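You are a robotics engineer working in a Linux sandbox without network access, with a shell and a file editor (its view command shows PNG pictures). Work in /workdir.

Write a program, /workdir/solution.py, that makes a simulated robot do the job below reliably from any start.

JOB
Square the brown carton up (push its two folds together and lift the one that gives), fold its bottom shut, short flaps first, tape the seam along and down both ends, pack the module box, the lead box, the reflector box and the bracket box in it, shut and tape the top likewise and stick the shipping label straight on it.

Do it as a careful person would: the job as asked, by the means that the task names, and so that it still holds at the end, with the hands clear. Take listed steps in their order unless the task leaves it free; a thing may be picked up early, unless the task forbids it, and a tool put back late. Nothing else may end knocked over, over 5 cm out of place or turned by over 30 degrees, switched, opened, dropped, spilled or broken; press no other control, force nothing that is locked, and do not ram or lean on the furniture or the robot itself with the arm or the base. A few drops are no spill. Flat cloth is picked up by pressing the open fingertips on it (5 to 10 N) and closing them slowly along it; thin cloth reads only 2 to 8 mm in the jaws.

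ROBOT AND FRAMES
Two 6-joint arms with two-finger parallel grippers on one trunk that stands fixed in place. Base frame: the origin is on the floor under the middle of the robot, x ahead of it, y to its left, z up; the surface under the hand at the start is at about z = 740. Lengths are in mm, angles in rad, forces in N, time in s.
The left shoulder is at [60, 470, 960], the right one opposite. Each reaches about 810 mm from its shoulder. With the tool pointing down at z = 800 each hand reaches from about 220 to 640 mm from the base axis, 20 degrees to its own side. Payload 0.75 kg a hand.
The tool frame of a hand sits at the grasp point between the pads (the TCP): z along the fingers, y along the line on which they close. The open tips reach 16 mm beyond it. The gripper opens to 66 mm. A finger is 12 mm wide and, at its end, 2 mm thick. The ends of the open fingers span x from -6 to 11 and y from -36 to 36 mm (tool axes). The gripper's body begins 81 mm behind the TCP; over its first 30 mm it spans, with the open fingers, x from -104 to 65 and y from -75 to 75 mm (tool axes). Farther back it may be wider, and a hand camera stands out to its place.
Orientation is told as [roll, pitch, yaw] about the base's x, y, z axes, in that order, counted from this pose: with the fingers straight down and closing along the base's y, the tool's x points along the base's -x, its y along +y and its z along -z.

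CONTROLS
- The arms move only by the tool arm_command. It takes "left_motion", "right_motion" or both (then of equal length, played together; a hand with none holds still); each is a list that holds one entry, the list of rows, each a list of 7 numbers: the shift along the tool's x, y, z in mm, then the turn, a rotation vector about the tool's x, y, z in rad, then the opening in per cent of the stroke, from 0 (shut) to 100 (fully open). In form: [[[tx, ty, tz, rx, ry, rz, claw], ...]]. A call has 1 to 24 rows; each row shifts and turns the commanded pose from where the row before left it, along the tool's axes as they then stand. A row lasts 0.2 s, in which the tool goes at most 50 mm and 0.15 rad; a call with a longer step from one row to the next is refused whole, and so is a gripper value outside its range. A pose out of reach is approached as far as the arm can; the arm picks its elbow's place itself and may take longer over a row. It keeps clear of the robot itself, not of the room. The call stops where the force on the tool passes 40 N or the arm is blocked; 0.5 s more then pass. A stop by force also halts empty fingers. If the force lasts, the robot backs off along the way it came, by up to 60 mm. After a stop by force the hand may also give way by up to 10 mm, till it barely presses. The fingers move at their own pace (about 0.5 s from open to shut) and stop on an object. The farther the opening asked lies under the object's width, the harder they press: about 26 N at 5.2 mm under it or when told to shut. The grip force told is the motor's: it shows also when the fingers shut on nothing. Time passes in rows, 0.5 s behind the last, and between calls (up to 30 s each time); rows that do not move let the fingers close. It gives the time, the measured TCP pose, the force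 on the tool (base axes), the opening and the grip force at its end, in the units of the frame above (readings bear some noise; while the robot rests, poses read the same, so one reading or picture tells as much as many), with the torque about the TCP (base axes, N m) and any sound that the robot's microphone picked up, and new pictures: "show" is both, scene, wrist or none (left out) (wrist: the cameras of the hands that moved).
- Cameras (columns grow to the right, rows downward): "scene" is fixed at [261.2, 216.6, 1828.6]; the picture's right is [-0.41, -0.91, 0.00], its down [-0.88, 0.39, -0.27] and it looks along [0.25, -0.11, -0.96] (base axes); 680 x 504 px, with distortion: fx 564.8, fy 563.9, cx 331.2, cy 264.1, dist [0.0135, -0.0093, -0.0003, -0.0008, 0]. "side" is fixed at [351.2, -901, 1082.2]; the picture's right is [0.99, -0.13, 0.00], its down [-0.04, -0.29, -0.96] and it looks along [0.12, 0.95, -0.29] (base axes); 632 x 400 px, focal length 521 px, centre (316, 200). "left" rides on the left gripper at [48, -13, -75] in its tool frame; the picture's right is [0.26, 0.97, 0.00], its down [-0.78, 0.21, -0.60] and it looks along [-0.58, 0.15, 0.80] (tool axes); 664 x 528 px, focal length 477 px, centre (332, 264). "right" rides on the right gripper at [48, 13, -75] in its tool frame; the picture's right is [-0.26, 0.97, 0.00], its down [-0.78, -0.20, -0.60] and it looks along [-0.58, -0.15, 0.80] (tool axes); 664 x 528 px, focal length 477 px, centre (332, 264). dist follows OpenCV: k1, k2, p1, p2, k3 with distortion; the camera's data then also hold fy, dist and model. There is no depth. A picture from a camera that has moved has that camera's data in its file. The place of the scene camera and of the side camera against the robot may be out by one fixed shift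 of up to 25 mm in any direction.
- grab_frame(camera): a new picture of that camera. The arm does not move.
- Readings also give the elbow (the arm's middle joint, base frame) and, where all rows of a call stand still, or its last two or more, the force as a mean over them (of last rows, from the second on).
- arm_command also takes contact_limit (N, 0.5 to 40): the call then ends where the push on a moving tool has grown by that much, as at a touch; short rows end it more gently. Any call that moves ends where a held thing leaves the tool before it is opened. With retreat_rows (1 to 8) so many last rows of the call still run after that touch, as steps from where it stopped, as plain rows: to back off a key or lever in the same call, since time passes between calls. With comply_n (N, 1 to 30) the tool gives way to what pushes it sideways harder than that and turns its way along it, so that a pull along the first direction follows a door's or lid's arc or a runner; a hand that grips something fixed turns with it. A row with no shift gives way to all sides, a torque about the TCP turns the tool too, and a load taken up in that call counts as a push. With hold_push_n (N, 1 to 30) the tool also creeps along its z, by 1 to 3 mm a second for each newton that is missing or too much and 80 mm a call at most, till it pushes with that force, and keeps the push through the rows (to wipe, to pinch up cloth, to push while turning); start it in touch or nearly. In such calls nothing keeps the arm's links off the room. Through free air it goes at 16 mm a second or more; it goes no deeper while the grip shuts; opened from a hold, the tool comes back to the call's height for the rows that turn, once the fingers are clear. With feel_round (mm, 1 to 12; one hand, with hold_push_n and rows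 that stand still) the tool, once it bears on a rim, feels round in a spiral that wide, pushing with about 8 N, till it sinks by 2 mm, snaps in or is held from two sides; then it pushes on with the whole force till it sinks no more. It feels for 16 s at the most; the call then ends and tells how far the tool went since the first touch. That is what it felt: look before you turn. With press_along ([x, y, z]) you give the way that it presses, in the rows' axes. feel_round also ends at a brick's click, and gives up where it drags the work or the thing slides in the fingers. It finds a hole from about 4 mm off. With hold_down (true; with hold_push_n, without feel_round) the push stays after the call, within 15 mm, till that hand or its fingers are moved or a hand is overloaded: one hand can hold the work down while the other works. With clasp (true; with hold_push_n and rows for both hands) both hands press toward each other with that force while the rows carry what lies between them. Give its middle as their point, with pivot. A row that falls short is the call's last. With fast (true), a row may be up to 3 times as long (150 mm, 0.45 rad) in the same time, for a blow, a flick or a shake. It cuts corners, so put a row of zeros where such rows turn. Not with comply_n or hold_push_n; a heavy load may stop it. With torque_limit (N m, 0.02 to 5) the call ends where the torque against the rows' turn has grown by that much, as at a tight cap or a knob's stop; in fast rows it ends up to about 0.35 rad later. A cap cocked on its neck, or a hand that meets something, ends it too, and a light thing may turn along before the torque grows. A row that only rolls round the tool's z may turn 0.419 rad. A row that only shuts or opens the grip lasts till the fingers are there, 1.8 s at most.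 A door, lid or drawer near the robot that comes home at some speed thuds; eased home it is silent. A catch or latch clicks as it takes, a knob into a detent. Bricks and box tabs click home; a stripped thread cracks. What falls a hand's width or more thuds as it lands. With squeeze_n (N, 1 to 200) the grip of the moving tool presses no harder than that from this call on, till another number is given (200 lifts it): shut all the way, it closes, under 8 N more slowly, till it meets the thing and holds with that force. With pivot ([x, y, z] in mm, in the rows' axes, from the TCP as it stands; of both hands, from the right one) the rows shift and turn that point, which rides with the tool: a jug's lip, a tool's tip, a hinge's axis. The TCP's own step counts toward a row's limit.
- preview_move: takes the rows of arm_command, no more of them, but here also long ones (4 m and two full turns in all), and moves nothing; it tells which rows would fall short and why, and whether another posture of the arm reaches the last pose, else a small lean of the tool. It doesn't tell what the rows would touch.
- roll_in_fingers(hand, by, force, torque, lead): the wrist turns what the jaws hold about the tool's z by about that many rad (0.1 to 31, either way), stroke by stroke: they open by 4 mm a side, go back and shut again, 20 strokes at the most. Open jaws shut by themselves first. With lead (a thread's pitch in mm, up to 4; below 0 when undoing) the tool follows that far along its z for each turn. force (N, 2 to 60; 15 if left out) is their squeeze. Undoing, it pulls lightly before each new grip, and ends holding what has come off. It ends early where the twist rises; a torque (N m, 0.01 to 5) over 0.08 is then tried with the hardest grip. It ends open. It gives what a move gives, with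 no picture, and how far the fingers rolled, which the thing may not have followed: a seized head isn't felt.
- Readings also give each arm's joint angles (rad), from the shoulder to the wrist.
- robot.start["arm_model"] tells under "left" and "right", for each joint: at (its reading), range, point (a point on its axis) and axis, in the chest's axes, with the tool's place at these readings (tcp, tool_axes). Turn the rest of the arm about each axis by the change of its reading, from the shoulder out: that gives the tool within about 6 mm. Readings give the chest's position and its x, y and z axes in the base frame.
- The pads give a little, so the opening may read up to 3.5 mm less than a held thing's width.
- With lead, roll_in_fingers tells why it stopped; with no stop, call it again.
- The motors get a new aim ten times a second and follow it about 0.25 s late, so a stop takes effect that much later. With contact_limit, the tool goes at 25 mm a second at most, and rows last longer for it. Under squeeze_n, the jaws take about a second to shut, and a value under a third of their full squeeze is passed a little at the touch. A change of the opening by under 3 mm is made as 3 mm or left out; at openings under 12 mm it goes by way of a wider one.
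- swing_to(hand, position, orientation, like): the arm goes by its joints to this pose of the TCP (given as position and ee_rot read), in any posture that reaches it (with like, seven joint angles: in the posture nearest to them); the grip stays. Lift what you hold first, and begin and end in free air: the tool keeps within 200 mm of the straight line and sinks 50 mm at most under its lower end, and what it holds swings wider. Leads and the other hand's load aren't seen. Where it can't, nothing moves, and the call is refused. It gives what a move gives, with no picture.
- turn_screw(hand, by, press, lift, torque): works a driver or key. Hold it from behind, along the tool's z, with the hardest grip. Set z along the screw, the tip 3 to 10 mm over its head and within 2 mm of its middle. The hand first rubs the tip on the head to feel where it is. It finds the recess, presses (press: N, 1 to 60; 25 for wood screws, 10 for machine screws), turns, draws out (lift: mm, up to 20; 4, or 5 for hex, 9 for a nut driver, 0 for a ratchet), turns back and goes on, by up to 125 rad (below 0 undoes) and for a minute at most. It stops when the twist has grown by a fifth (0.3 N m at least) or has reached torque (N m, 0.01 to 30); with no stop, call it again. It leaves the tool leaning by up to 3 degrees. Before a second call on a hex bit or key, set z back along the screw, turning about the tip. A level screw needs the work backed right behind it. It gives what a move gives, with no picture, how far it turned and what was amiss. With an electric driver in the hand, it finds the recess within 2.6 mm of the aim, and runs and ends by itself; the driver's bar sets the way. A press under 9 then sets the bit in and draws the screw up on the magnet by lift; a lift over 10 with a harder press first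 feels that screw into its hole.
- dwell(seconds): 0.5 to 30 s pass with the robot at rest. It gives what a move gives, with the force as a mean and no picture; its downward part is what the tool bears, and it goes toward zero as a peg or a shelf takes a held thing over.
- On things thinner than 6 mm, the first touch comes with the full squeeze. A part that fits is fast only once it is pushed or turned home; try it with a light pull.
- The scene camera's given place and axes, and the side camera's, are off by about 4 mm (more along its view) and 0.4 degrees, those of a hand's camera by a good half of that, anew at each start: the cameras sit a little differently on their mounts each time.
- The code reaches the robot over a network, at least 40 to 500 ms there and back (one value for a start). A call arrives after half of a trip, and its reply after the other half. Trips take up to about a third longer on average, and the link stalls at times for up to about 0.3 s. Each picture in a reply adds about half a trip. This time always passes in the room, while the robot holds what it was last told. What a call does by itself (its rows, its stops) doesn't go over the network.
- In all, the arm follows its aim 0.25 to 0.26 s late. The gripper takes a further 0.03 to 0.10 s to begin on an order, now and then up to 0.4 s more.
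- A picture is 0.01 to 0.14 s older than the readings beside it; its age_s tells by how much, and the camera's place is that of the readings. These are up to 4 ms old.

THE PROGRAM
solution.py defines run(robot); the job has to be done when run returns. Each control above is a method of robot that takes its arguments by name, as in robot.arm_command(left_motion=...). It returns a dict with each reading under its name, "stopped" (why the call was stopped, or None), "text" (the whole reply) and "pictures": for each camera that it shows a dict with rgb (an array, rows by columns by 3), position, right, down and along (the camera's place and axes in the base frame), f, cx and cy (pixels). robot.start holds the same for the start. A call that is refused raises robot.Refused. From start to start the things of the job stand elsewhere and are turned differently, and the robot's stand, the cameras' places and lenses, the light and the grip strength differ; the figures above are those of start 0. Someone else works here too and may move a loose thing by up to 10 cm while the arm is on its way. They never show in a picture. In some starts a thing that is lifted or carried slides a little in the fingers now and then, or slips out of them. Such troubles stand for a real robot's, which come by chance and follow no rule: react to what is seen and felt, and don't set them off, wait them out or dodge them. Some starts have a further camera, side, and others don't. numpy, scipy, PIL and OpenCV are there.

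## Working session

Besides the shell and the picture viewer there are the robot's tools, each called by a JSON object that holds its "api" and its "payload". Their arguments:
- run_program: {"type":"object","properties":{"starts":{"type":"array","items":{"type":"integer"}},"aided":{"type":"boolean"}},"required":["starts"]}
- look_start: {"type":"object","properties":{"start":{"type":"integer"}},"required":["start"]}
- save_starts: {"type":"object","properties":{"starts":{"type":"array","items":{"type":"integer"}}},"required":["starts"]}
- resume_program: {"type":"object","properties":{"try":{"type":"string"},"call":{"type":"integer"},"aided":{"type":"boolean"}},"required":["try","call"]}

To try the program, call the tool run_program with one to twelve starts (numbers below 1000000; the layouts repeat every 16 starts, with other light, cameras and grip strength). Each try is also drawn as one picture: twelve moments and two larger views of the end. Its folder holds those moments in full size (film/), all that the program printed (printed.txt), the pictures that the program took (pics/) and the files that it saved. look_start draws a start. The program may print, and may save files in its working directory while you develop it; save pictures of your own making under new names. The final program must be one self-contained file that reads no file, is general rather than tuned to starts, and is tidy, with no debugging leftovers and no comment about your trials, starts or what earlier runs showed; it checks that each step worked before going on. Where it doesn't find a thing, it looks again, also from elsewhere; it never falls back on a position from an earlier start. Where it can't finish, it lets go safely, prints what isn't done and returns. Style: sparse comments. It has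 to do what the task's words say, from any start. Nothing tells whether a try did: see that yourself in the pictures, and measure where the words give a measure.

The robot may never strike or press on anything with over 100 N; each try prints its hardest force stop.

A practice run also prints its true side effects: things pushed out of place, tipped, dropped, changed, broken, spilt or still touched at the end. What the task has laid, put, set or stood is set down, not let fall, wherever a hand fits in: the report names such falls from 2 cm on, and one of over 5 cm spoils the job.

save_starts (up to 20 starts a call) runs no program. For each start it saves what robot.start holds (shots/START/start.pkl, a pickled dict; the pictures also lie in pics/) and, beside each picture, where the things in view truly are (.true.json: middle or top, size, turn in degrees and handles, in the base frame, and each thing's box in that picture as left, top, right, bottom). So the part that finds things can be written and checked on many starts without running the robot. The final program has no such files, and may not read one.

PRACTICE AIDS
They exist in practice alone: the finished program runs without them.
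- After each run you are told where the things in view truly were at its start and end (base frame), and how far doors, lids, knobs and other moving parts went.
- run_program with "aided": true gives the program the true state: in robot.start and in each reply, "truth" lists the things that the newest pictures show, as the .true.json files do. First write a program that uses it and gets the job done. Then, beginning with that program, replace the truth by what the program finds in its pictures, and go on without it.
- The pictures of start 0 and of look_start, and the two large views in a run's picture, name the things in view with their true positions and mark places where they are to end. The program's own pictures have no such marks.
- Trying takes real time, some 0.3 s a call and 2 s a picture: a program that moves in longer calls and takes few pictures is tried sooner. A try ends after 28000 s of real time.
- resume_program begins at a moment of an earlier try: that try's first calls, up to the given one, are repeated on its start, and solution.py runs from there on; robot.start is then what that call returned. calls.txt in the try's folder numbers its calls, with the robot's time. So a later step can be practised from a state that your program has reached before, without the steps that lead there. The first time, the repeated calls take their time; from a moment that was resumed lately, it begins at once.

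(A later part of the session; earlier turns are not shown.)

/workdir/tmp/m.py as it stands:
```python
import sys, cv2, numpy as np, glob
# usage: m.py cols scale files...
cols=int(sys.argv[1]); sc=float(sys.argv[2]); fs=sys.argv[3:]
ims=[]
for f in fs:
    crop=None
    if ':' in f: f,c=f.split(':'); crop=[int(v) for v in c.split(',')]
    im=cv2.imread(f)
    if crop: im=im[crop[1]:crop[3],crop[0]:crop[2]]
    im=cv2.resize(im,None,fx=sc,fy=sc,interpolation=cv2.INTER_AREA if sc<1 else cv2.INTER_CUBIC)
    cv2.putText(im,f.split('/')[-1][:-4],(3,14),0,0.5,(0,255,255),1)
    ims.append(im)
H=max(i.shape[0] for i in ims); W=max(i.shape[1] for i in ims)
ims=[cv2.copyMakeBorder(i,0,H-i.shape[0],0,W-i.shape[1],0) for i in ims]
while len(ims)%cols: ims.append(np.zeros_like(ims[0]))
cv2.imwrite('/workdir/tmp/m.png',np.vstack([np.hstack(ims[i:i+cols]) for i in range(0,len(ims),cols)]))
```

View /workdir/tmp/t1.png

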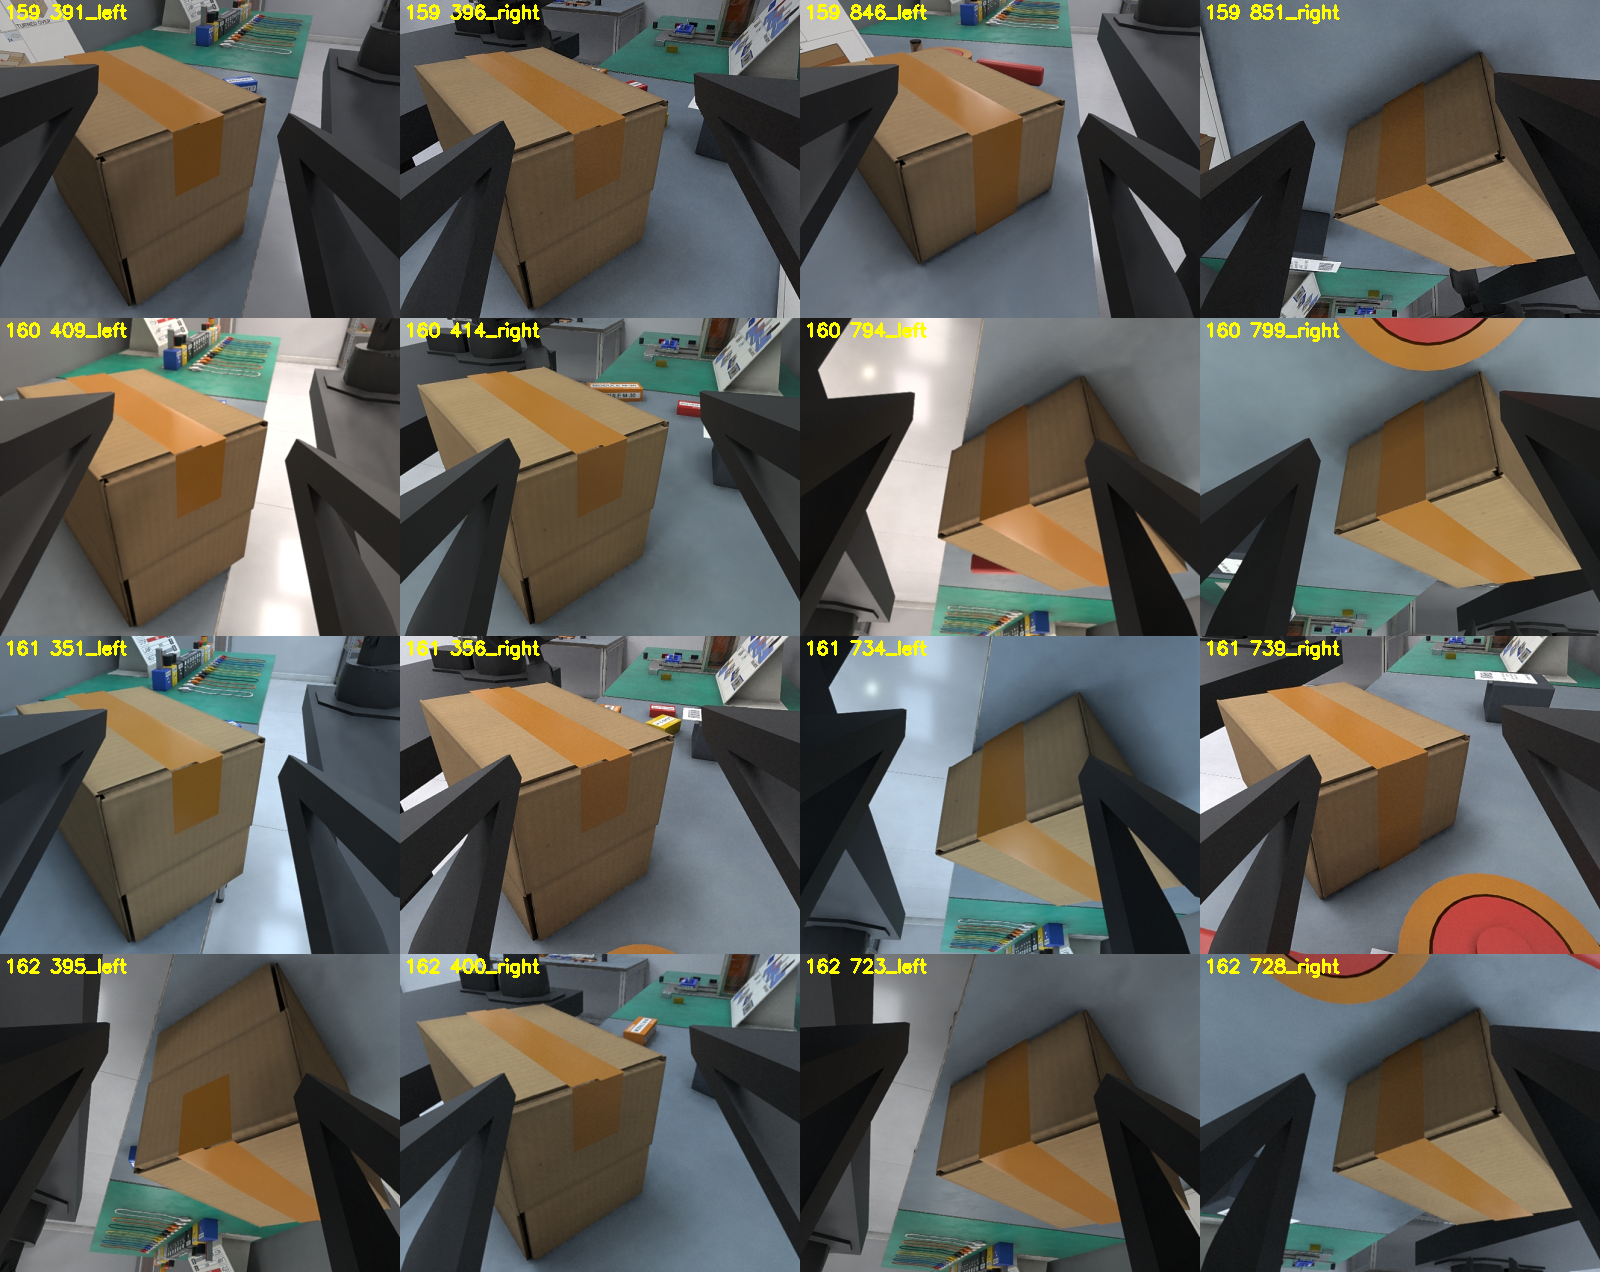

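View /workdir/tmp/t2.png

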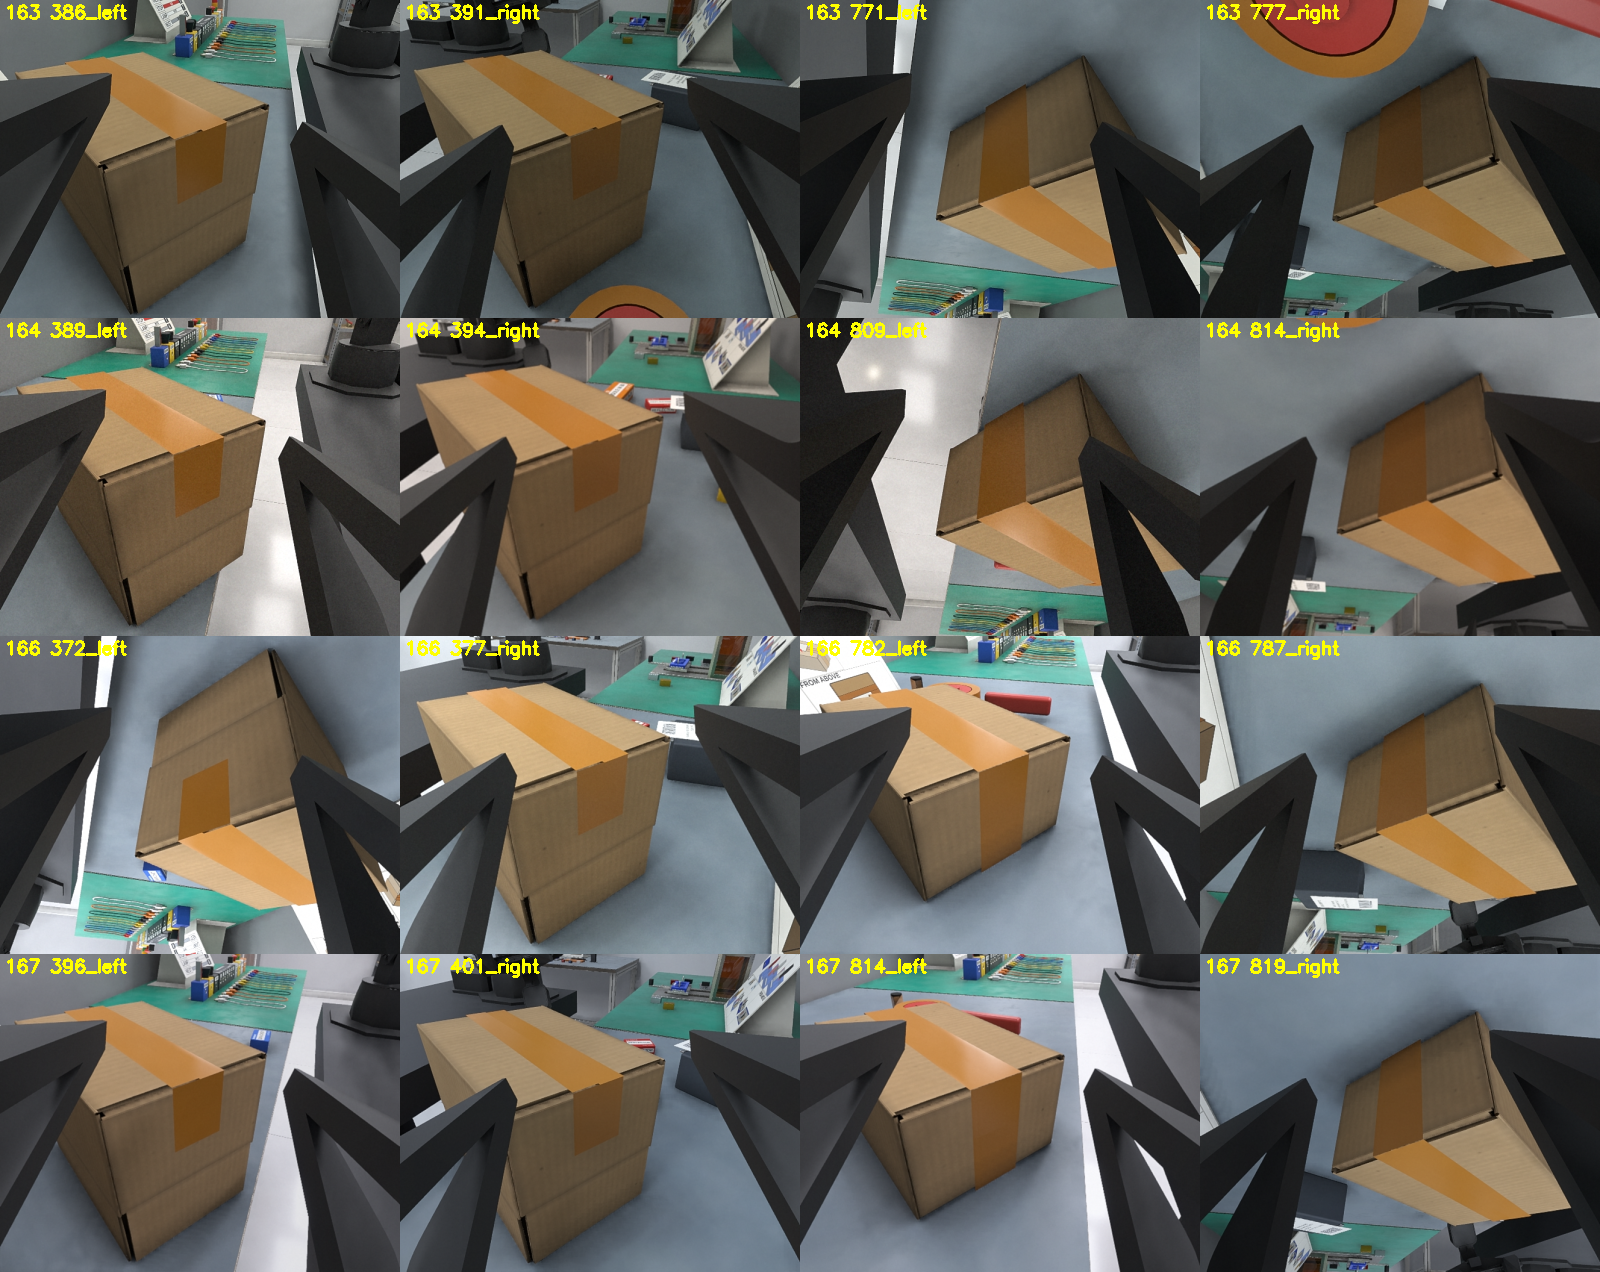

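View /workdir/tmp/t3.png

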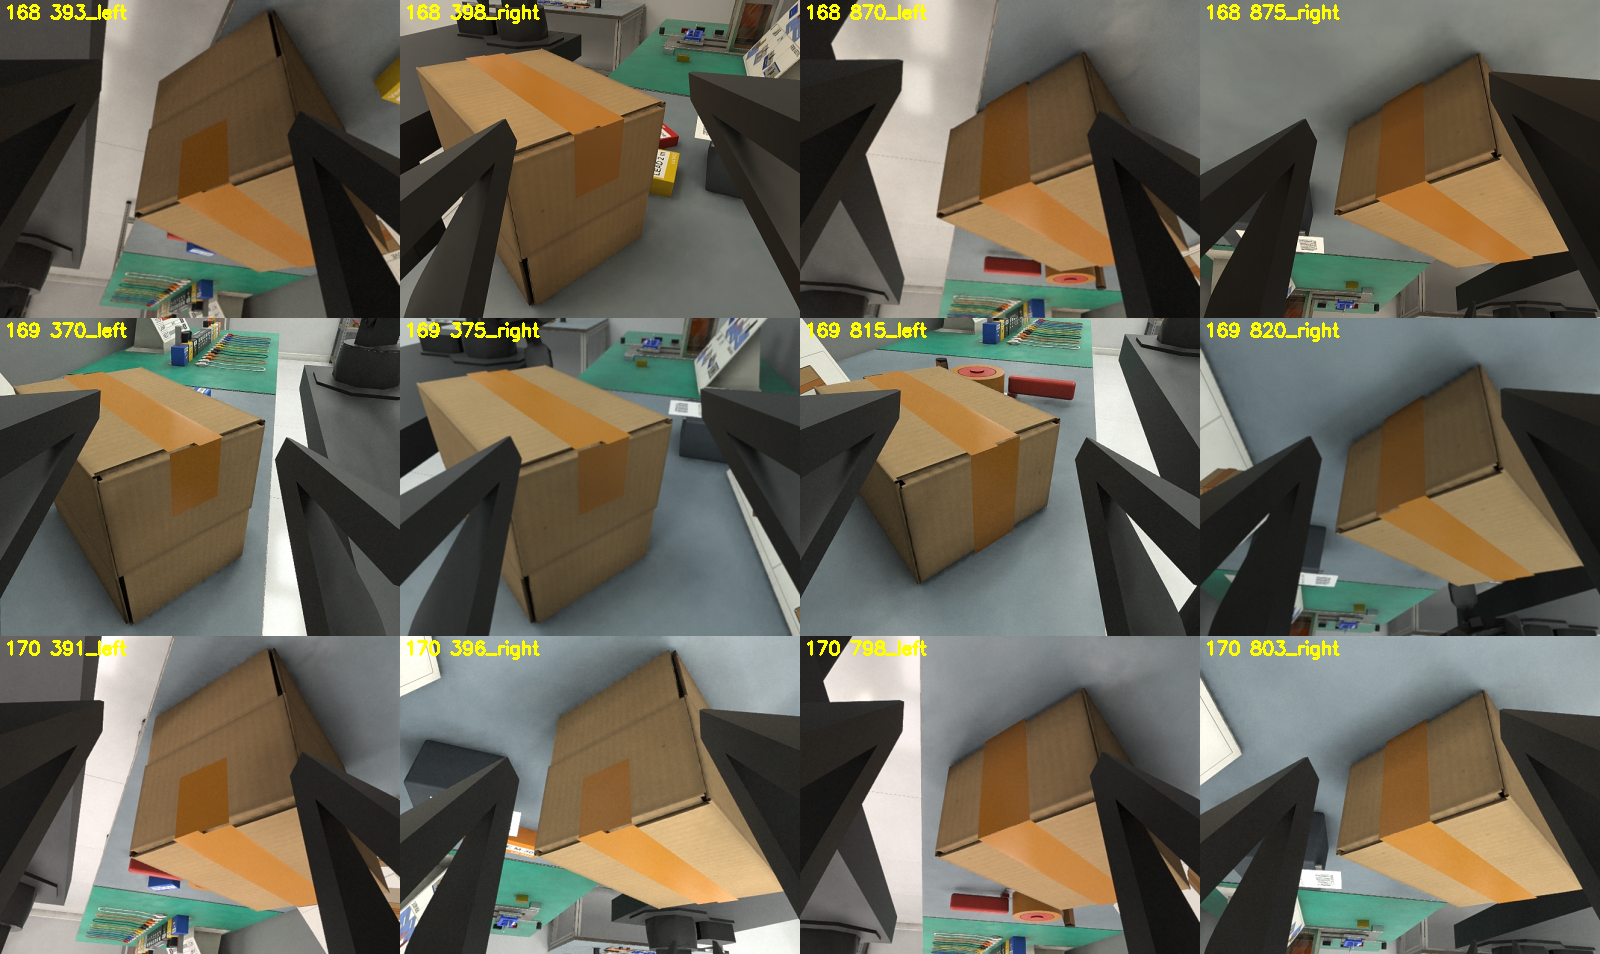

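```bash
cd /workdir && cat src/f_square.py
```

```text
# ---------------------------------------------------------------- squaring up

PIN_Y = -15.0


def lower_finger(azimuth, tilt, up, opening):
    """Axes and lower fingertip of a leaning hand that has one finger above the other."""
    return tool_axes(lean(azimuth, tilt), up * EZ), vec(3, -up * max(opening / 2 + 1.3, 2.25), 16)


def held_at(frame, point, finger):
    return frame @ tip_at(point, *finger)


def tip_of(arm, frame, finger):
    return apply(inv(frame) @ arm.place(), finger[1])


def feel_table(rig, frame, spots):
    """The heights at which fingertips read when they rest on the table; spots: {arm: (x, y, finger)}."""
    def light():
        return [arm for arm in spots if arm.force[2] < 17]

    for z, step in ((8, 12), (2, 3), (-0.5, 3), (-3, 3)):
        if light():
            rig.play({arm: line(arm.goal(), held_at(frame, (*spots[arm][:2], z), spots[arm][2]), step) for arm in light()})
    if light():
        rig.play({arm: [arm.goal()] * 2 for arm in light()}, loads={arm: [[(4 * EZ, spots[arm][2][1])]] * 2 for arm in spots})
    heights = [tip_of(arm, frame, spot[2])[2] for arm, spot in spots.items()]
    check(np.abs(heights).max() < 7.5, "a fingertip has not come down on the table")
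    return heights


def right_fold(angle):
    return vec(0, -LENGTH / 2 - WIDTH * np.cos(rad(angle)), WIDTH * np.sin(rad(angle)))


def under_fold(x, angle):
    """Where a fingertip bears on the lower wall, just inside the right fold."""
    slope = rad(max(angle, 42))
    return np.maximum(right_fold(angle) + (x, 13 * np.cos(slope), -13 * np.sin(slope)), (-np.inf, -np.inf, 0))


def plan_fold_grip(job, arm, frames):
    y = LENGTH / 2 if arm.side > 0 else right_fold(job.carton.angle)[1]
    options = []
    for x in (-30, -60, 0, 30, -90):
        for tilt in (14, 5, 24):
            for up in (1, -1):
                finger = lower_finger(-90 * arm.side, tilt, up, 0)
                spots = [(frames[0], 14, 70), *((F, 12, 0) for F in frames), (frames[-1], 10, 70)]
                poses = [held_at(F, (x, y + arm.side * out, z), finger) for F, out, z in spots]
                options.append((abs(x + 30) / 60 + abs(tilt - 14) / 30, poses[:2] + through(poses[1:-1]) + poses[-1:], (x, y, finger)))
    return rate(arm, options, SHUT_HAND, job.solids(), 14)


def plan_pin(job, F):
    options = []
    for azimuth in (0, -10):
        for up in (1, -1):
            steep, flat = (lower_finger(azimuth, tilt, up, 0) for tilt in (30, 47))
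            poses = [held_at(F, (x, PIN_Y, z), finger) for x, z, finger in
                     ((-138, 50, steep), (-138, 0, steep), (-123, 4, flat), (-141, 40, flat))]
            options.append((-azimuth / 10 - up / 4, poses, (steep, flat)))
    return rate(job.rig.left, options, SHUT_HAND, job.solids(), 10)


def plan_lift(job, F):
    options = []
    for x in (-105, -85):
        for azimuth in (90, 75, 60):
            for tilt in (42, 36):
                for up in (1, -1):
                    finger = lower_finger(azimuth, tilt, up, STROKE)
                    spots = [(x, -268, 70), (x, -268, 0)] + [under_fold(x, a) for a in (2, 20, 45, 70, 90, 112)]
                    cost = (x + 105) / 30 + (90 - azimuth) / 40 + (42 - tilt) / 12 - up / 10
                    options.append((cost, [held_at(F, spot, finger) for spot in spots], (x, finger)))
    return rate(job.rig.right, options, OPEN_HAND, job.solids(), 14)


def plan_stand(job, lying):
    """A hand's way from the pinch on the upper flap till the carton stands on its top flaps."""
    F = lying.place
    standing = lying.but(place=planar(max(420, job.edge + 110), F[1, 3] - 40, rad(-91)), lying=False)
    first, last = (carton.frame() @ pose((0, 0, RIM_X + z)) for carton, z in ((lying, 0), (standing, 2)))
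    way = [shifted(blend(first, last, t), (20 * np.sin(np.pi * t) ** 0.5 + 45 * np.sin(np.pi * t)) * EZ)
           for t in np.linspace(0, 1, 13)[2:-1]] + [last]
    rim = apply(lying.flap(0, 0), (0, 0, FLAP - 20))
    check(room([pose()], standing.bulk().points(), job.solids()) > 5, "there is no room to stand the carton up")

    def plan(arm):
        options = []
        for azimuth in (30, 20, 40, 10, 0):
            for shift in (20, 50, -10):
                for up in (1, -1):
                    pinch = pose(rim + arm.side * shift * F[:3, 1], F[:3, :3] @ tool_axes(lean(-arm.side * azimuth, 90), up * EZ))
                    pitched = nudged(pinch, np.r_[0, 0, 0, F[:3, 1] * rad(12)])
                    poses = [pitched @ pose((0, 0, -50)), pitched] + [T @ inv(first) @ pinch for T in way]
                    poses.append(poses[-1] @ pose((0, 0, -50)))
                    options.append((abs(azimuth - 30) / 40 + abs(shift - 20) / 60, poses, poses))
        cost, poses, posture = rate(arm, options, OPEN_HAND, job.solids() + [TOP])
        return cost, (cost, arm, standing, poses, posture)

    return cheapest(plan, [(0, job.rig.left), (0.3, job.rig.right)])


def plan_flat_place(job):
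    """Where the flat carton has to lie for both hands to open it and stand it up."""
    here = job.carton.place
    rim = inv(here) @ job.carton.bulk().T
    points = apply(rim, block(*[(-half, half) for half in job.carton.bulk().size / 2], 18))
    least = min(8.0, room([here], points, job.solids()) - 2)
    candidates = [(0.0, [here])] if 455 < here[0, 3] < 490 and abs(heading(here)) < rad(8) else []
    for x, y, yaw in product((468, 462, 478), here[1, 3] + np.arange(-90, 91, 15), (0, 6, -6, -11)):
        F = planar(x, y, rad(yaw))
        spare = room([F], points, job.solids())
        for way in ([here, F], [here, planar(here[0, 3], y, heading(here)), F]):
            if spare > least and room(through(way, 15, 0.05), points, job.solids()) > least:
                candidates.append((0.1 * len(way) + abs(x - 468) / 30 + abs(y - 60) / 200 + abs(yaw) / 10
                                   + 2 * max(0, 1 - spare / 30) ** 2, way))
                break

    def plan(way):
        F = way[-1]
        cost = plan_pin(job, F)[0] + plan_lift(job, F)[0] + plan_stand(job, job.carton.but(place=F, angle=46))[0] / 2
        grips = [plan_fold_grip(job, arm, way) for arm in job.rig.arms if way[1:]]
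        cost += sum(grip[0] for grip in grips) / 2
        return cost, (cost, way, [grip[1:] for grip in grips])

    return cheapest(plan, candidates)


def slide_flat(job):
    """Takes the flat carton between the fingertips by its two folds and slides it to where it is opened."""
    rig = job.rig
    _, way, plans = with_room(job, plan_flat_place, 2.0)
    if not plans:
        return
    here, target = way[0], way[-1]
    grips = {arm: grip for arm, (grip, _) in zip(rig.arms, plans)}
    for arm, (_, posture) in zip(rig.arms, plans):
        job.go(arm, posture, 0)
    job.glance()
    heights = feel_table(rig, here, {arm: (x, y + 14 * arm.side, finger) for arm, (x, y, finger) in grips.items()})

    def both(F, out, up):
        return {arm: held_at(F, (x, y + arm.side * out, z + up), finger)
                for (arm, (x, y, finger)), z in zip(grips.items(), heights)}

    def go(F, out, up, step):
        rig.play({arm: line(arm.goal(), T, step) for arm, T in both(F, out, up).items()})

    go(here, 14, 1, 3)
    go(here, -2, 1, 3)
    out = max(-2.0, (rig.left.miss() - rig.right.miss()) @ here[:3, 1] / 2 - 6)
    go(here, out, 1, 3)
    job.carton.place = target
    rig.play({arm: [both(F, out, 1)[arm] for F in through(way, 6, 0.025)] for arm in rig.arms})
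    go(target, 10, 1, 4)
    go(target, 10, 70, 15)


def pin_flap(rig, F, finger, table):
    """Presses the left fingertips on the strip of the lower flap that stands out under the upper one."""
    arm = rig.left
    for x in (-123.5, -122, -125, -120.5):
        rig.move(arm, held_at(F, (-138, PIN_Y, table + 8), finger), held_at(F, (-135, PIN_Y, table + 6), finger), step=4)
        rig.settle(arm, within=0.8)
        rig.move(arm, held_at(F, (x - 1.5, PIN_Y, table + 5.5), finger), step=2)
        rig.move(arm, held_at(F, (x, PIN_Y, table + 2), finger), step=1.5)
        arm.load = [(14 * EZ, finger[1])]
        rig.play({arm: [arm.goal()] * 2})
        if 1.3 < tip_of(arm, F, finger)[2] - table < 5.2:
            return x
        arm.load = []
        rig.move(arm, shifted(arm.goal(), 12 * EZ), step=4)
    raise Failed("the fingertips do not get onto the lower flap")


def lift_fold(job):
    """Holds the lower wall down, lifts the right fold and pushes it toward the left one till the creases give."""
    rig = job.rig
    left, right = rig.arms
    seen = job.sight_carton(job.overlook(left, apply(job.carton.place, (-60, -50, 0))), [job.carton])
    check(seen and apart(seen.place, job.carton.place)[0] < 25, "the flat carton is not where it was slid")
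    job.carton, F = seen, seen.place
    _, (steep, flat), pin_posture = plan_pin(job, F)
    _, (x, finger), lift_posture = plan_lift(job, F)
    job.go(left, pin_posture, 0)
    job.go(right, lift_posture, STROKE)
    job.glance()
    pin_table, table = feel_table(rig, F, {left: (-138, PIN_Y, steep), right: (x, -268, finger)})
    pinned = pin_flap(rig, F, steep, pin_table)

    def lift(*angles):
        rig.play({right: [held_at(F, under_fold(x, a) + (0, np.interp(a, (12, 40), (-short, 0)), table), finger) for a in angles]})

    def leave(angles):
        if len(angles):
            lift(*angles)
        rig.move(right, shifted(right.goal(), F[:3, :3] @ (0, -45, 0)), shifted(right.goal(), F[:3, :3] @ (0, -60, 90)), step=15)

    def unpin():
        left.load = []
        rig.move(left, shifted(left.goal(), 8 * EZ), step=4)
        back = np.clip(room([shifted(left.told, 40 * EZ)], OPEN_HAND, [PLATE]) - 6, 14, 28)
        rig.move(left, *(shifted(left.goal(), F[:3, :3] @ d) for d in ((-14, 0, 6), (-back, 0, 30), (-back, 0, 120))), step=12)

    table += 0.5
    rig.move(right, held_at(F, (x, -267, table + 1), finger), step=2)
    # The finger creeps under the fold till it is wedged; if it is held up sooner, it drags on the table.
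    for short in range(15, -1, -1):
        lift(2)
        if np.linalg.norm(right.force) > 20:
            if short < 9:
                break
            table += 0.8
    lift(*range(3, 13))
    left.load = [(11 * EZ, steep[1])]
    rig.move(left, held_at(F, (pinned + 1, PIN_Y, pin_table + 2), flat), step=2, turn=0.03)
    lift(*range(13, 25))
    seen = job.sight_carton(rig.look(right), [job.carton.but(angle=22.0)], ("angle",), wide=False)
    if not (seen and seen.angle > 17 and np.all(np.abs(apply(inv(F), seen.place[:3, 3])) < (14, 8, 1))):
        lift(*range(22, 1, -2))
        rig.move(right, held_at(F, (x, -268, table + 2), finger), held_at(F, (x, -268, 70), finger), step=8)
        unpin()
        raise Failed("the fold has not given")
    job.carton.angle = 46.0
    lift(*range(26, 113, 3), *range(106, 62, -6))
    unpin()
    leave(range(60, 35, -5))


def open_flat(job):
    job.survey(job.carton, job.carton.but(angle=2.0), job.carton.but(angle=40.0), free=("angle",))
    if job.carton.angle < 35:
        if job.carton.angle < 4:
            job.survey(job.carton.but(angle=2.0))
        slide_flat(job)
        lift_fold(job)
        job.survey(free=("angle",))
        check(job.carton.angle > 35, "the carton has fallen flat again")


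def stand_up(job):
    """Pinches the upper flap and stands the carton on its top flaps."""
    rig = job.rig
    if job.carton.lying:
        _, arm, standing, poses, posture = with_room(job, lambda job: plan_stand(job, job.carton))
        expected = [standing.but(angle=57.0), job.carton]
        job.go(arm, posture, STROKE)
        job.glance()
        rig.move(arm, poses[1], step=15)
        try:
            check(rig.grip(arm, 0) < 12, "the fingers have not met the flap")
            rig.move(arm, *poses[2:-1], step=15, turn=0.08)
            job.carton = expected[0]
        finally:
            rig.grip(arm, 50)
            rig.move(arm, arm.goal() @ pose((0, 0, -50)))
            job.survey(*expected, free=("angle",))
    check(not job.carton.lying, "the carton does not stand")


def diagonal_of(angle):
    """The azimuth of the diagonal through the folds, against the seam."""
    return azimuth_of(Carton(None, angle=angle).corner(0))


def squeezed(carton, goal, angle, t):
    """The carton at this angle and a share t of its way to the goal, led by its two folds."""
    middle = carton.place[:2, 3]
    diagonal = (np.degrees(heading(carton.place)) + diagonal_of(carton.angle)) % 180
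    yaw = diagonal + t * (103 - diagonal) - diagonal_of(angle)
    return carton.but(place=planar(*(middle + t * (goal - middle)), rad(yaw)), angle=angle)


def round_fold(arm, carton, out, opening, tilt, roll):
    """Open fingers astride the fold on this arm's side."""
    half, inward = rad(carton.angle / 2), 180 + carton.angle / 2
    depth = opening / 2 / np.tan(half) - CARD_THICK / np.sin(half) - 2.5 - out
    point = carton.corner(0) + depth * lean(inward, 90) + 160 * EZ
    return carton.place @ pose(R=rot_z(np.pi * (arm.side < 0))) @ tip_at(point, stance(inward, tilt, roll))


def snug(angle):
    """Fingers set wide would wedge a sharp fold shut."""
    return np.clip(4 * round(6 * np.tan(rad(angle / 2))), 16 if angle > 46 else 12, 40)


def plan_squeeze(job, far):
    """The open tube is too limp to be turned by its walls, so the squeeze also takes it to where its flaps are folded."""
    carton = job.carton

    def plan(goal):
        way = [squeezed(carton, goal, angle, t) for t, angle in [*np.linspace((0, carton.angle), (1, far), 6), (1, 90.0)]]
        check(sweep_room(job, way[1:]) > min(5.0, sweep_room(job, way[:1]) - 2), "there is no room to square the carton")
        plan_flaps(job, way[-1], SHORT)
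        keys = list(zip(way, [36, 0, 0, 0, 0, 0, 45]))
        rated = {arm: rate(arm, [(abs(tilt - 65) / 20 + (roll == 0) / 4,
                                  [round_fold(arm, now, out, snug(now.angle), tilt, roll) for now, out in keys], (tilt, roll))
                                 for tilt in (65, 55) for roll in (180, 0)], OPEN_HAND, job.solids()) for arm in job.rig.arms}
        cost = sum(cost for cost, _, _ in rated.values()) / 4
        return cost, (cost, goal, rated)

    return cheapest(plan, [(abs(y - carton.place[1, 3]) / 150 + max(0, abs(y - 40) - 50) / 50 + abs(dx) / 50, vec(max(400, job.edge + 100) + dx, y))
                           for y in range(-60, 121, 15) for dx in (0, -20, 20)])


def squeeze(job, far):
    """Takes the standing carton's two folds between open fingers and pushes them together to this angle.
    Lets go if the carton is not seen to open with them."""
    def follow(steps, openings=None):
        ways = {arm: [round_fold(arm, squeezed(carton, goal, angle, t), out, opening, *hold) for angle, t, out, opening in steps]
                for arm, (_, hold, _) in plans.items()}
        try:
            rig.play(ways, dict.fromkeys(rig.arms, openings or [step[-1] for step in steps]))
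        except Failed as stop:
            # A fold that widens comes loose in the fingers.
            check("left the tool" in str(stop), stop)

    _, goal, plans = with_room(job, lambda job: plan_squeeze(job, far))
    rig, carton, first = job.rig, job.carton, job.carton.angle
    for arm, (_, _, posture) in plans.items():
        job.go(arm, posture, 44)
    job.glance()
    narrow, slack = snug(first), 4 if first > 46 else 1
    follow([(first, 0, out, narrow) for out in (28, 21, 14, 8, *[slack] * 4, 0)], [44] * 5 + [narrow] * 4)
    pushing = [(angle, t, 0, snug(angle)) for t, angle in np.linspace((0, first), (1, far), 22)[1:]]
    for k in range(3, len(pushing) + 1, 3):
        follow(pushing[k - 3:k])
        angle, t, *_ = pushing[k - 1]
        job.carton = squeezed(carton, goal, angle, t)
        seen = k in (6, 12) and job.sight_carton(rig.look(), [job.carton, job.carton.but(angle=first)], ("angle",))
        if seen and seen.angle < angle - 18:
            job.carton = seen
            return follow([pushing[k - 1]] * 3 + [(first, t, out, narrow) for out in (0, 20, 36)], [50] * 6)
    job.carton = squeezed(carton, goal, 90.0, 1)
    follow([(angle, 1, 0, 40) for angle in (far, *np.arange(far, 80, -4))] + [(82, 1, 20, 40), (82, 1, 45, 40)])


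def ready_to_fold(job):
    try:
        return 87.5 < job.carton.angle < 96 and plan_flaps(job, job.carton, SHORT)
    except Failed:
        return False


def make_square(job):
    """Over-bends the creases, further each time, till the carton stays square."""
    far = 126.5
    job.survey(job.carton, job.carton.but(angle=60.0), free=("angle",))
    for _ in range(4):
        if ready_to_fold(job):
            return
        squeeze(job, far if job.carton.angle < 87.5 else 110.0)
        job.survey(job.carton, job.carton.but(angle=50.0), free=("angle",))
        far = min(134.0, far + 0.6 * (90 - job.carton.angle) * (job.carton.angle > 70))
    check(abs(job.carton.angle - 90) < 8, "the carton does not stay square")
```

```bash
cd /workdir && cat runs/129_start165/printed.txt; sed -n 70,175p runs/129_start165/calls.txt | cut -c1-170; ls runs/129_start165/film runs/129_start165/pics | tr '\n' ' '
```

```text
open flat: the carton has fallen flat again
open flat: the left hand finds no way to get there
open flat: the left hand finds no way to get there
open flat: the left hand finds no way to get there
Not done: squaring the carton, shutting the bottom, taping the bottom, packing, shutting the top, taping the top, labelling, putting the tape gun back
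70 90.9 s arm_command
71 92.9 s arm_command
72 93.9 s swing_to
73 95.4 s swing_to
74 96.8 s swing_to
75 97.8 s swing_to
76 100.0 s arm_command
77 101.4 s arm_command
78 103.0 s arm_command
79 104.4 s swing_to
80 105.8 s swing_to
81 105.9 s grab_frame
82 109.8 s arm_command
83 111.2 s swing_to
84 112.6 s swing_to
85 113.9 s swing_to
86 115.5 s arm_command
87 117.0 s swing_to
88 118.4 s swing_to
89 119.8 s swing_to
90 119.9 s grab_frame
91 122.5 s arm_command
92 123.5 s arm_command
93 124.3 s arm_command
94 125.1 s arm_command
95 126.1 s arm_command
96 127.1 s arm_command
97 128.9 s arm_command
98 129.7 s arm_command
99 132.9 s arm_command
100 134.2 s arm_command
101 135.8 s arm_command
102 137.4 s arm_command
103 138.7 s swing_to
104 139.8 s dwell
105 139.9 s grab_frame
106 141.7 s arm_command
107 143.6 s swing_to
108 145.2 s arm_command
109 146.2 s swing_to
110 147.9 s swing_to
111 149.6 s swing_to
112 151.3 s swing_to
113 151.4 s grab_frame
114 153.5 s arm_command
115 154.7 s arm_command
116 155.5 s arm_command
117 156.3 s arm_command
118 157.3 s arm_command
119 158.7 s arm_command
120 159.5 s arm_command
121 160.4 s arm_command
122 161.2 s arm_command
123 163.1 s arm_command
124 164.2 s arm_command
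125 165.3 s arm_command
126 166.5 s arm_command
127 167.3 s arm_command
128 168.1 s arm_command
129 168.9 s arm_command
130 169.7 s arm_command
131 170.5 s arm_command
132 171.3 s arm_command
133 172.2 s arm_command
134 172.9 s arm_command
135 173.8 s arm_command
136 174.6 s arm_command
137 175.4 s arm_command
138 176.2 s arm_command
139 177.0 s arm_command
140 177.8 s arm_command
141 178.6 s arm_command
142 179.4 s arm_command
143 182.0 s arm_command
144 184.6 s arm_command
145 187.7 s arm_command
146 187.8 s grab_frame
147 192.5 s arm_command
148 196.7 s arm_command
149 197.7 s arm_command
150 200.9 s arm_command
151 202.5 s arm_command
152 205.1 s arm_command
153 206.6 s swing_to
154 208.0 s swing_to
155 209.4 s swing_to
156 210.8 s swing_to
157 211.9 s swing_to
158 213.7 s swing_to
159 215.6 s swing_to
160 217.3 s swing_to
161 217.4 s grab_frame
162 218.2 s grab_frame
163 248.4 s grab_frame
164 278.5 s grab_frame
runs/129_start165/film: 00_0s.png 01_19s.png 02_39s.png 03_67s.png 04_74s.png 05_87s.png 06_106s.png 07_120s.png 08_150s.png 09_177s.png 10_217s.png 11_279s.png  runs/129_start165/pics: 000_left.json 000_left.png 000_right.json 000_right.png 000_scene.json 000_scene.png 000_side.json 000_side.png 004_scene.json 004_scene.png 007_left.json 007_left.png 011_left.json 011_left.png 014_left.json 014_left.png 018_left.json 018_left.png 021_left.json 021_left.png 025_left.json 025_left.png 029_left.json 029_left.png 032_left.json 032_left.png 035_scene.json 035_scene.png 038_right.json 038_right.png 042_right.json 042_right.png 045_right.json 045_right.png 049_right.json 049_right.png 052_right.json 052_right.png 056_right.json 056_right.png 059_right.json 059_right.png 063_right.json 063_right.png 066_scene.json 066_scene.png 067_scene.json 067_scene.png 068_scene.json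 068_scene.png 069_scene.json 069_scene.png 070_scene.json 070_scene.png 075_left.json 075_left.png 081_left.json 081_left.png 097_scene.json 097_scene.png 108_scene.json 108_scene.png 125_left.json 125_left.png 135_scene.json 135_scene.png 172_right.json 172_right.png 189_scene.json 189_scene.png 190_scene.json 190_scene.png 191_scene.json 191_scene.png 192_scene.json 192_scene.png 
```

```bash
cd /workdir && P=runs/129_start165/pics; python3 tmp/m.py 3 0.8 $P/070_scene.png $P/108_scene.png $P/135_scene.png $P/125_left.png $P/172_right.png $P/190_scene.png; cat src/e_zhandle.py
```

```text
# ---------------------------------------------------------------- handling loose things

GUN_HOLD = pose((-39, -18, -3), stance(0, 0, 180))
GUN_OPENING = 46.0
GUN_POINTS = surface(gun_solids(pose()))


def on_edge(gun):
    return abs(gun[2, 2]) < 0.5


def holds_for(size):
    """Tool poses in a box's frame, with the fingers on two sides near its top, and their costs."""
    found = []
    for turn in (0, 90, 180, 270):
        if size[1 - turn // 90 % 2] < STROKE - 5:
            for pitch in (0, 15, -15, 30, -30, 42, -42):
                R = rot_z(rad(turn)) @ rot_y(rad(pitch)) @ DOWN
                found.append((abs(pitch) / 50, tip_at((0, 0, size[2] / 2 - min(15 + abs(pitch) / 10, size[2] - 7)), R)))
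    return found


def width_in(size, hold):
    return np.abs(hold[:3, 1]) @ size


def reaching(T):
    return [T @ pose((0, 0, -70)), T, shifted(T, 50 * EZ)]


def grasps_for(job, name, solids):
    """The ways in which a hand can take a box, with their costs."""
    found = []
    for arm in job.rig.arms:
        for cost, hold in holds_for(job.sizes[name]):
            try:
                cost, _, posture = rate(arm, [(cost, reaching(job.places[name] @ hold), None)], OPEN_HAND, solids + [TOP], 10)
                found.append((cost, (arm, hold, posture)))
            except Failed:
                continue
    return found


def way_down(T):
    return [T, T] + line(T, shifted(T, 50 * EZ), 8), STROKE


def take_box(job, name, arm, hold, posture):
    rig, before, height = job.rig, job.places[name], job.sizes[name][2]
    job.go(arm, posture, STROKE)
    rig.settle(arm)
    if not job.sight(rig.look(arm), name, 0.35, 0.5):
        job.doubt(name, before)
    job.unlikely[name, height] += 0.08 * (job.sizes[name][2] != height)
    check(apart(before, job.places[name])[0] < 15 and job.sizes[name][2] == height, f"the {name} lies otherwise than it did")
    grasp = min((job.places[name] @ pose(R=rot_z(yaw)) @ hold for yaw in (0, np.pi)), key=lambda T: apart(T, arm.goal())[1])
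    rig.move(arm, grasp @ pose((0, 0, -28)), step=12)
    rig.settle(arm, within=1.0)
    if job.still_there(rig.look(arm), name)[0] < 0.7:
        job.doubt(name, job.places[name])
    rig.move(arm, grasp, step=5, contact_limit=20)
    check(arm.miss() @ grasp[:3, 2] > -8, f"a finger has come down on the {name}")
    if abs(rig.grip(arm, 0) - width_in(job.sizes[name], hold) + 1) > 4:
        rig.grip(arm, STROKE)
        del job.places[name]
        job.unlikely[name, height] += 0.06
        raise Failed(f"the fingers have not met the {name}")
    job.take_up(arm, name, hold)
    job.way_back[arm] = way_down(grasp @ inv(hold))
    rig.move(arm, shifted(grasp, 50 * EZ), step=8)
    job.check_grip(arm)


def pinch_gun(job, grasp, posture):
    rig, arm = job.rig, job.rig.right
    width = 34 if on_edge(job.places["tape gun"]) else 22
    opening = width + GUN_OPENING - 22
    job.go(arm, posture, opening)
    job.glance()
    job.gun_handled = True
    rig.move(arm, grasp @ pose((0, 0, -35)), step=15)
    rig.settle(arm)
    rig.move(arm, grasp, step=7)
    if abs(rig.grip(arm, 0) - width - 0.5) > 5.5:
        rig.grip(arm, opening)
        rig.move(arm, reaching(grasp)[0])
        raise Failed("the fingers have not met the gun's handle")
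    return opening


def gun_head(T):
    """The gun without its handle and with its roll a little short, to be kept clear of by a hand."""
    return [Solid(T @ pose(ROLL), (94, 94, 50), 47), *gun_solids(T)[2:]]


def plan_slide(job, carton, target):
    """The right hand's way to slide the gun over the table to this place."""
    here, solids = job.places["tape gun"], job.solids("tape gun") + [carton.bulk()]
    check(here[2, :3] @ target[2, :3] > 0.9, "the gun lies another way up")
    check(room(line(here, target, 15), GUN_POINTS, solids) > min(8.0, room([here], GUN_POINTS, solids) - 2), "the gun's way is barred")
    options = []
    for tilt, roll in product((0, 20, -20, 36, -36), (180, 0)):
        grip = GUN_HOLD[:3, 3] - 50 * EX * (tilt < 0 or on_edge(here))
        first, last = (pose(apply(T, grip), stance(np.degrees(heading(T)), tilt, roll)) for T in (here, target))
        way = reaching(first)[:2] + reaching(last)[1::-1]
        options.append((abs(tilt) / 10, way, way))
    return rate(job.rig.right, options, np.vstack([BODY, finger_points(GUN_OPENING)]), solids, 10,
                [gun_head(T) for T in (here, here, target, target)])


def slide_gun(job, target):
    rig, arm = job.rig, job.rig.right
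    _, way, posture = plan_slide(job, job.carton, target)
    opening = pinch_gun(job, way[1], posture)
    job.places["tape gun"] = target
    try:
        rig.move(arm, way[2], step=6, turn=0.04)
    finally:
        rig.grip(arm, opening)
    rig.move(arm, way[3], step=12)


def gun_places(job):
    return [job.gun_home] + [planar(x, y, 0, TABLE + GUN_LEVEL) for x in (470, 500, 440) for y in range(-270, -481, -30)]


def plan_aside(job, name, focus):
    """A place for a loose thing away from the focus, and the work that takes it there."""
    here, points = job.places[name], surface(job.body(name, pose()))
    solids = job.solids(name) + [job.carton.bulk()]
    if name == "tape gun":
        def plan(T):
            return plan_slide(job, job.carton, T)[0], (T, lambda: slide_gun(job, T))

        places = gun_places(job)
    else:
        arm, hold, posture = cheapest(lambda grasp: (0, grasp), grasps_for(job, name, solids))

        def carry(T):
            take_box(job, name, arm, hold, posture)
            job.way_back[arm] = way_down(T)
            job.put_back(arm)

        def plan(T):
            cost, _, there = rate(arm, [(0, reaching(T @ hold), None)], OPEN_HAND, solids + [TOP])
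            return cost + 2 * (there[4] * posture[4] < 0), (T, lambda: carry(T))

        places = [planar(x, arm.side * y, heading(here) + rad(turn), here[2, 3]) for x in np.arange(max(300, job.edge + 40), 540, 30)
                  for y in range(280, 601, 40) for turn in (0, 45, -45, 90)]
    candidates = []
    for T in places:
        x, y, _ = apply(T, points).T
        spare = room([T], points, solids)
        if spare > 20 and x.min() > job.edge - 30 * (name == "tape gun") + 15 and job.span[0] + 20 < y.min() and y.max() < job.span[1] - 20:
            candidates.append((3 * max(0.0, 1 - room([T], points, focus) / 280) + 3 * max(0.0, 1 - spare / 70) ** 2
                               + abs(T[0, 3] - 430) / 250 + apart(here, T)[1] / 4, T))
    return cheapest(plan, candidates)


def with_room(job, plan, easy=np.inf, about=None):
    """Gives plan(job), whose first item is its cost. Where that fails or is not easy, things near the carton,
    or near the thing that it is about, are first put aside."""
    def trial(names):
        places, works = dict(job.places), []
        try:
            for name in names:
                job.places[name], work = plan_aside(job, name, [middle])
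                works.append(work)
            found = plan(job)
            return max(found[0] - easy, 0.0), (found, names, works)
        finally:
            job.places = places

    middle = job.body(about, job.places[about])[0] if about else job.carton.bulk()
    near = sorted((name for name in job.loose if name in job.places and name not in ("label", about)),
                  key=lambda name: distances(job.body(name, job.places[name]), middle.points(40)).min())
    near.sort(key=lambda name: name == "tape gun")
    found, names, works = cheapest(trial, [(0.7 * n, names) for n in range(4) for names in combinations(near, n)])
    for name, work in zip(names, works):
        work()
    if names:
        job.survey(wanted=names)
    return plan(job) if names else found
```

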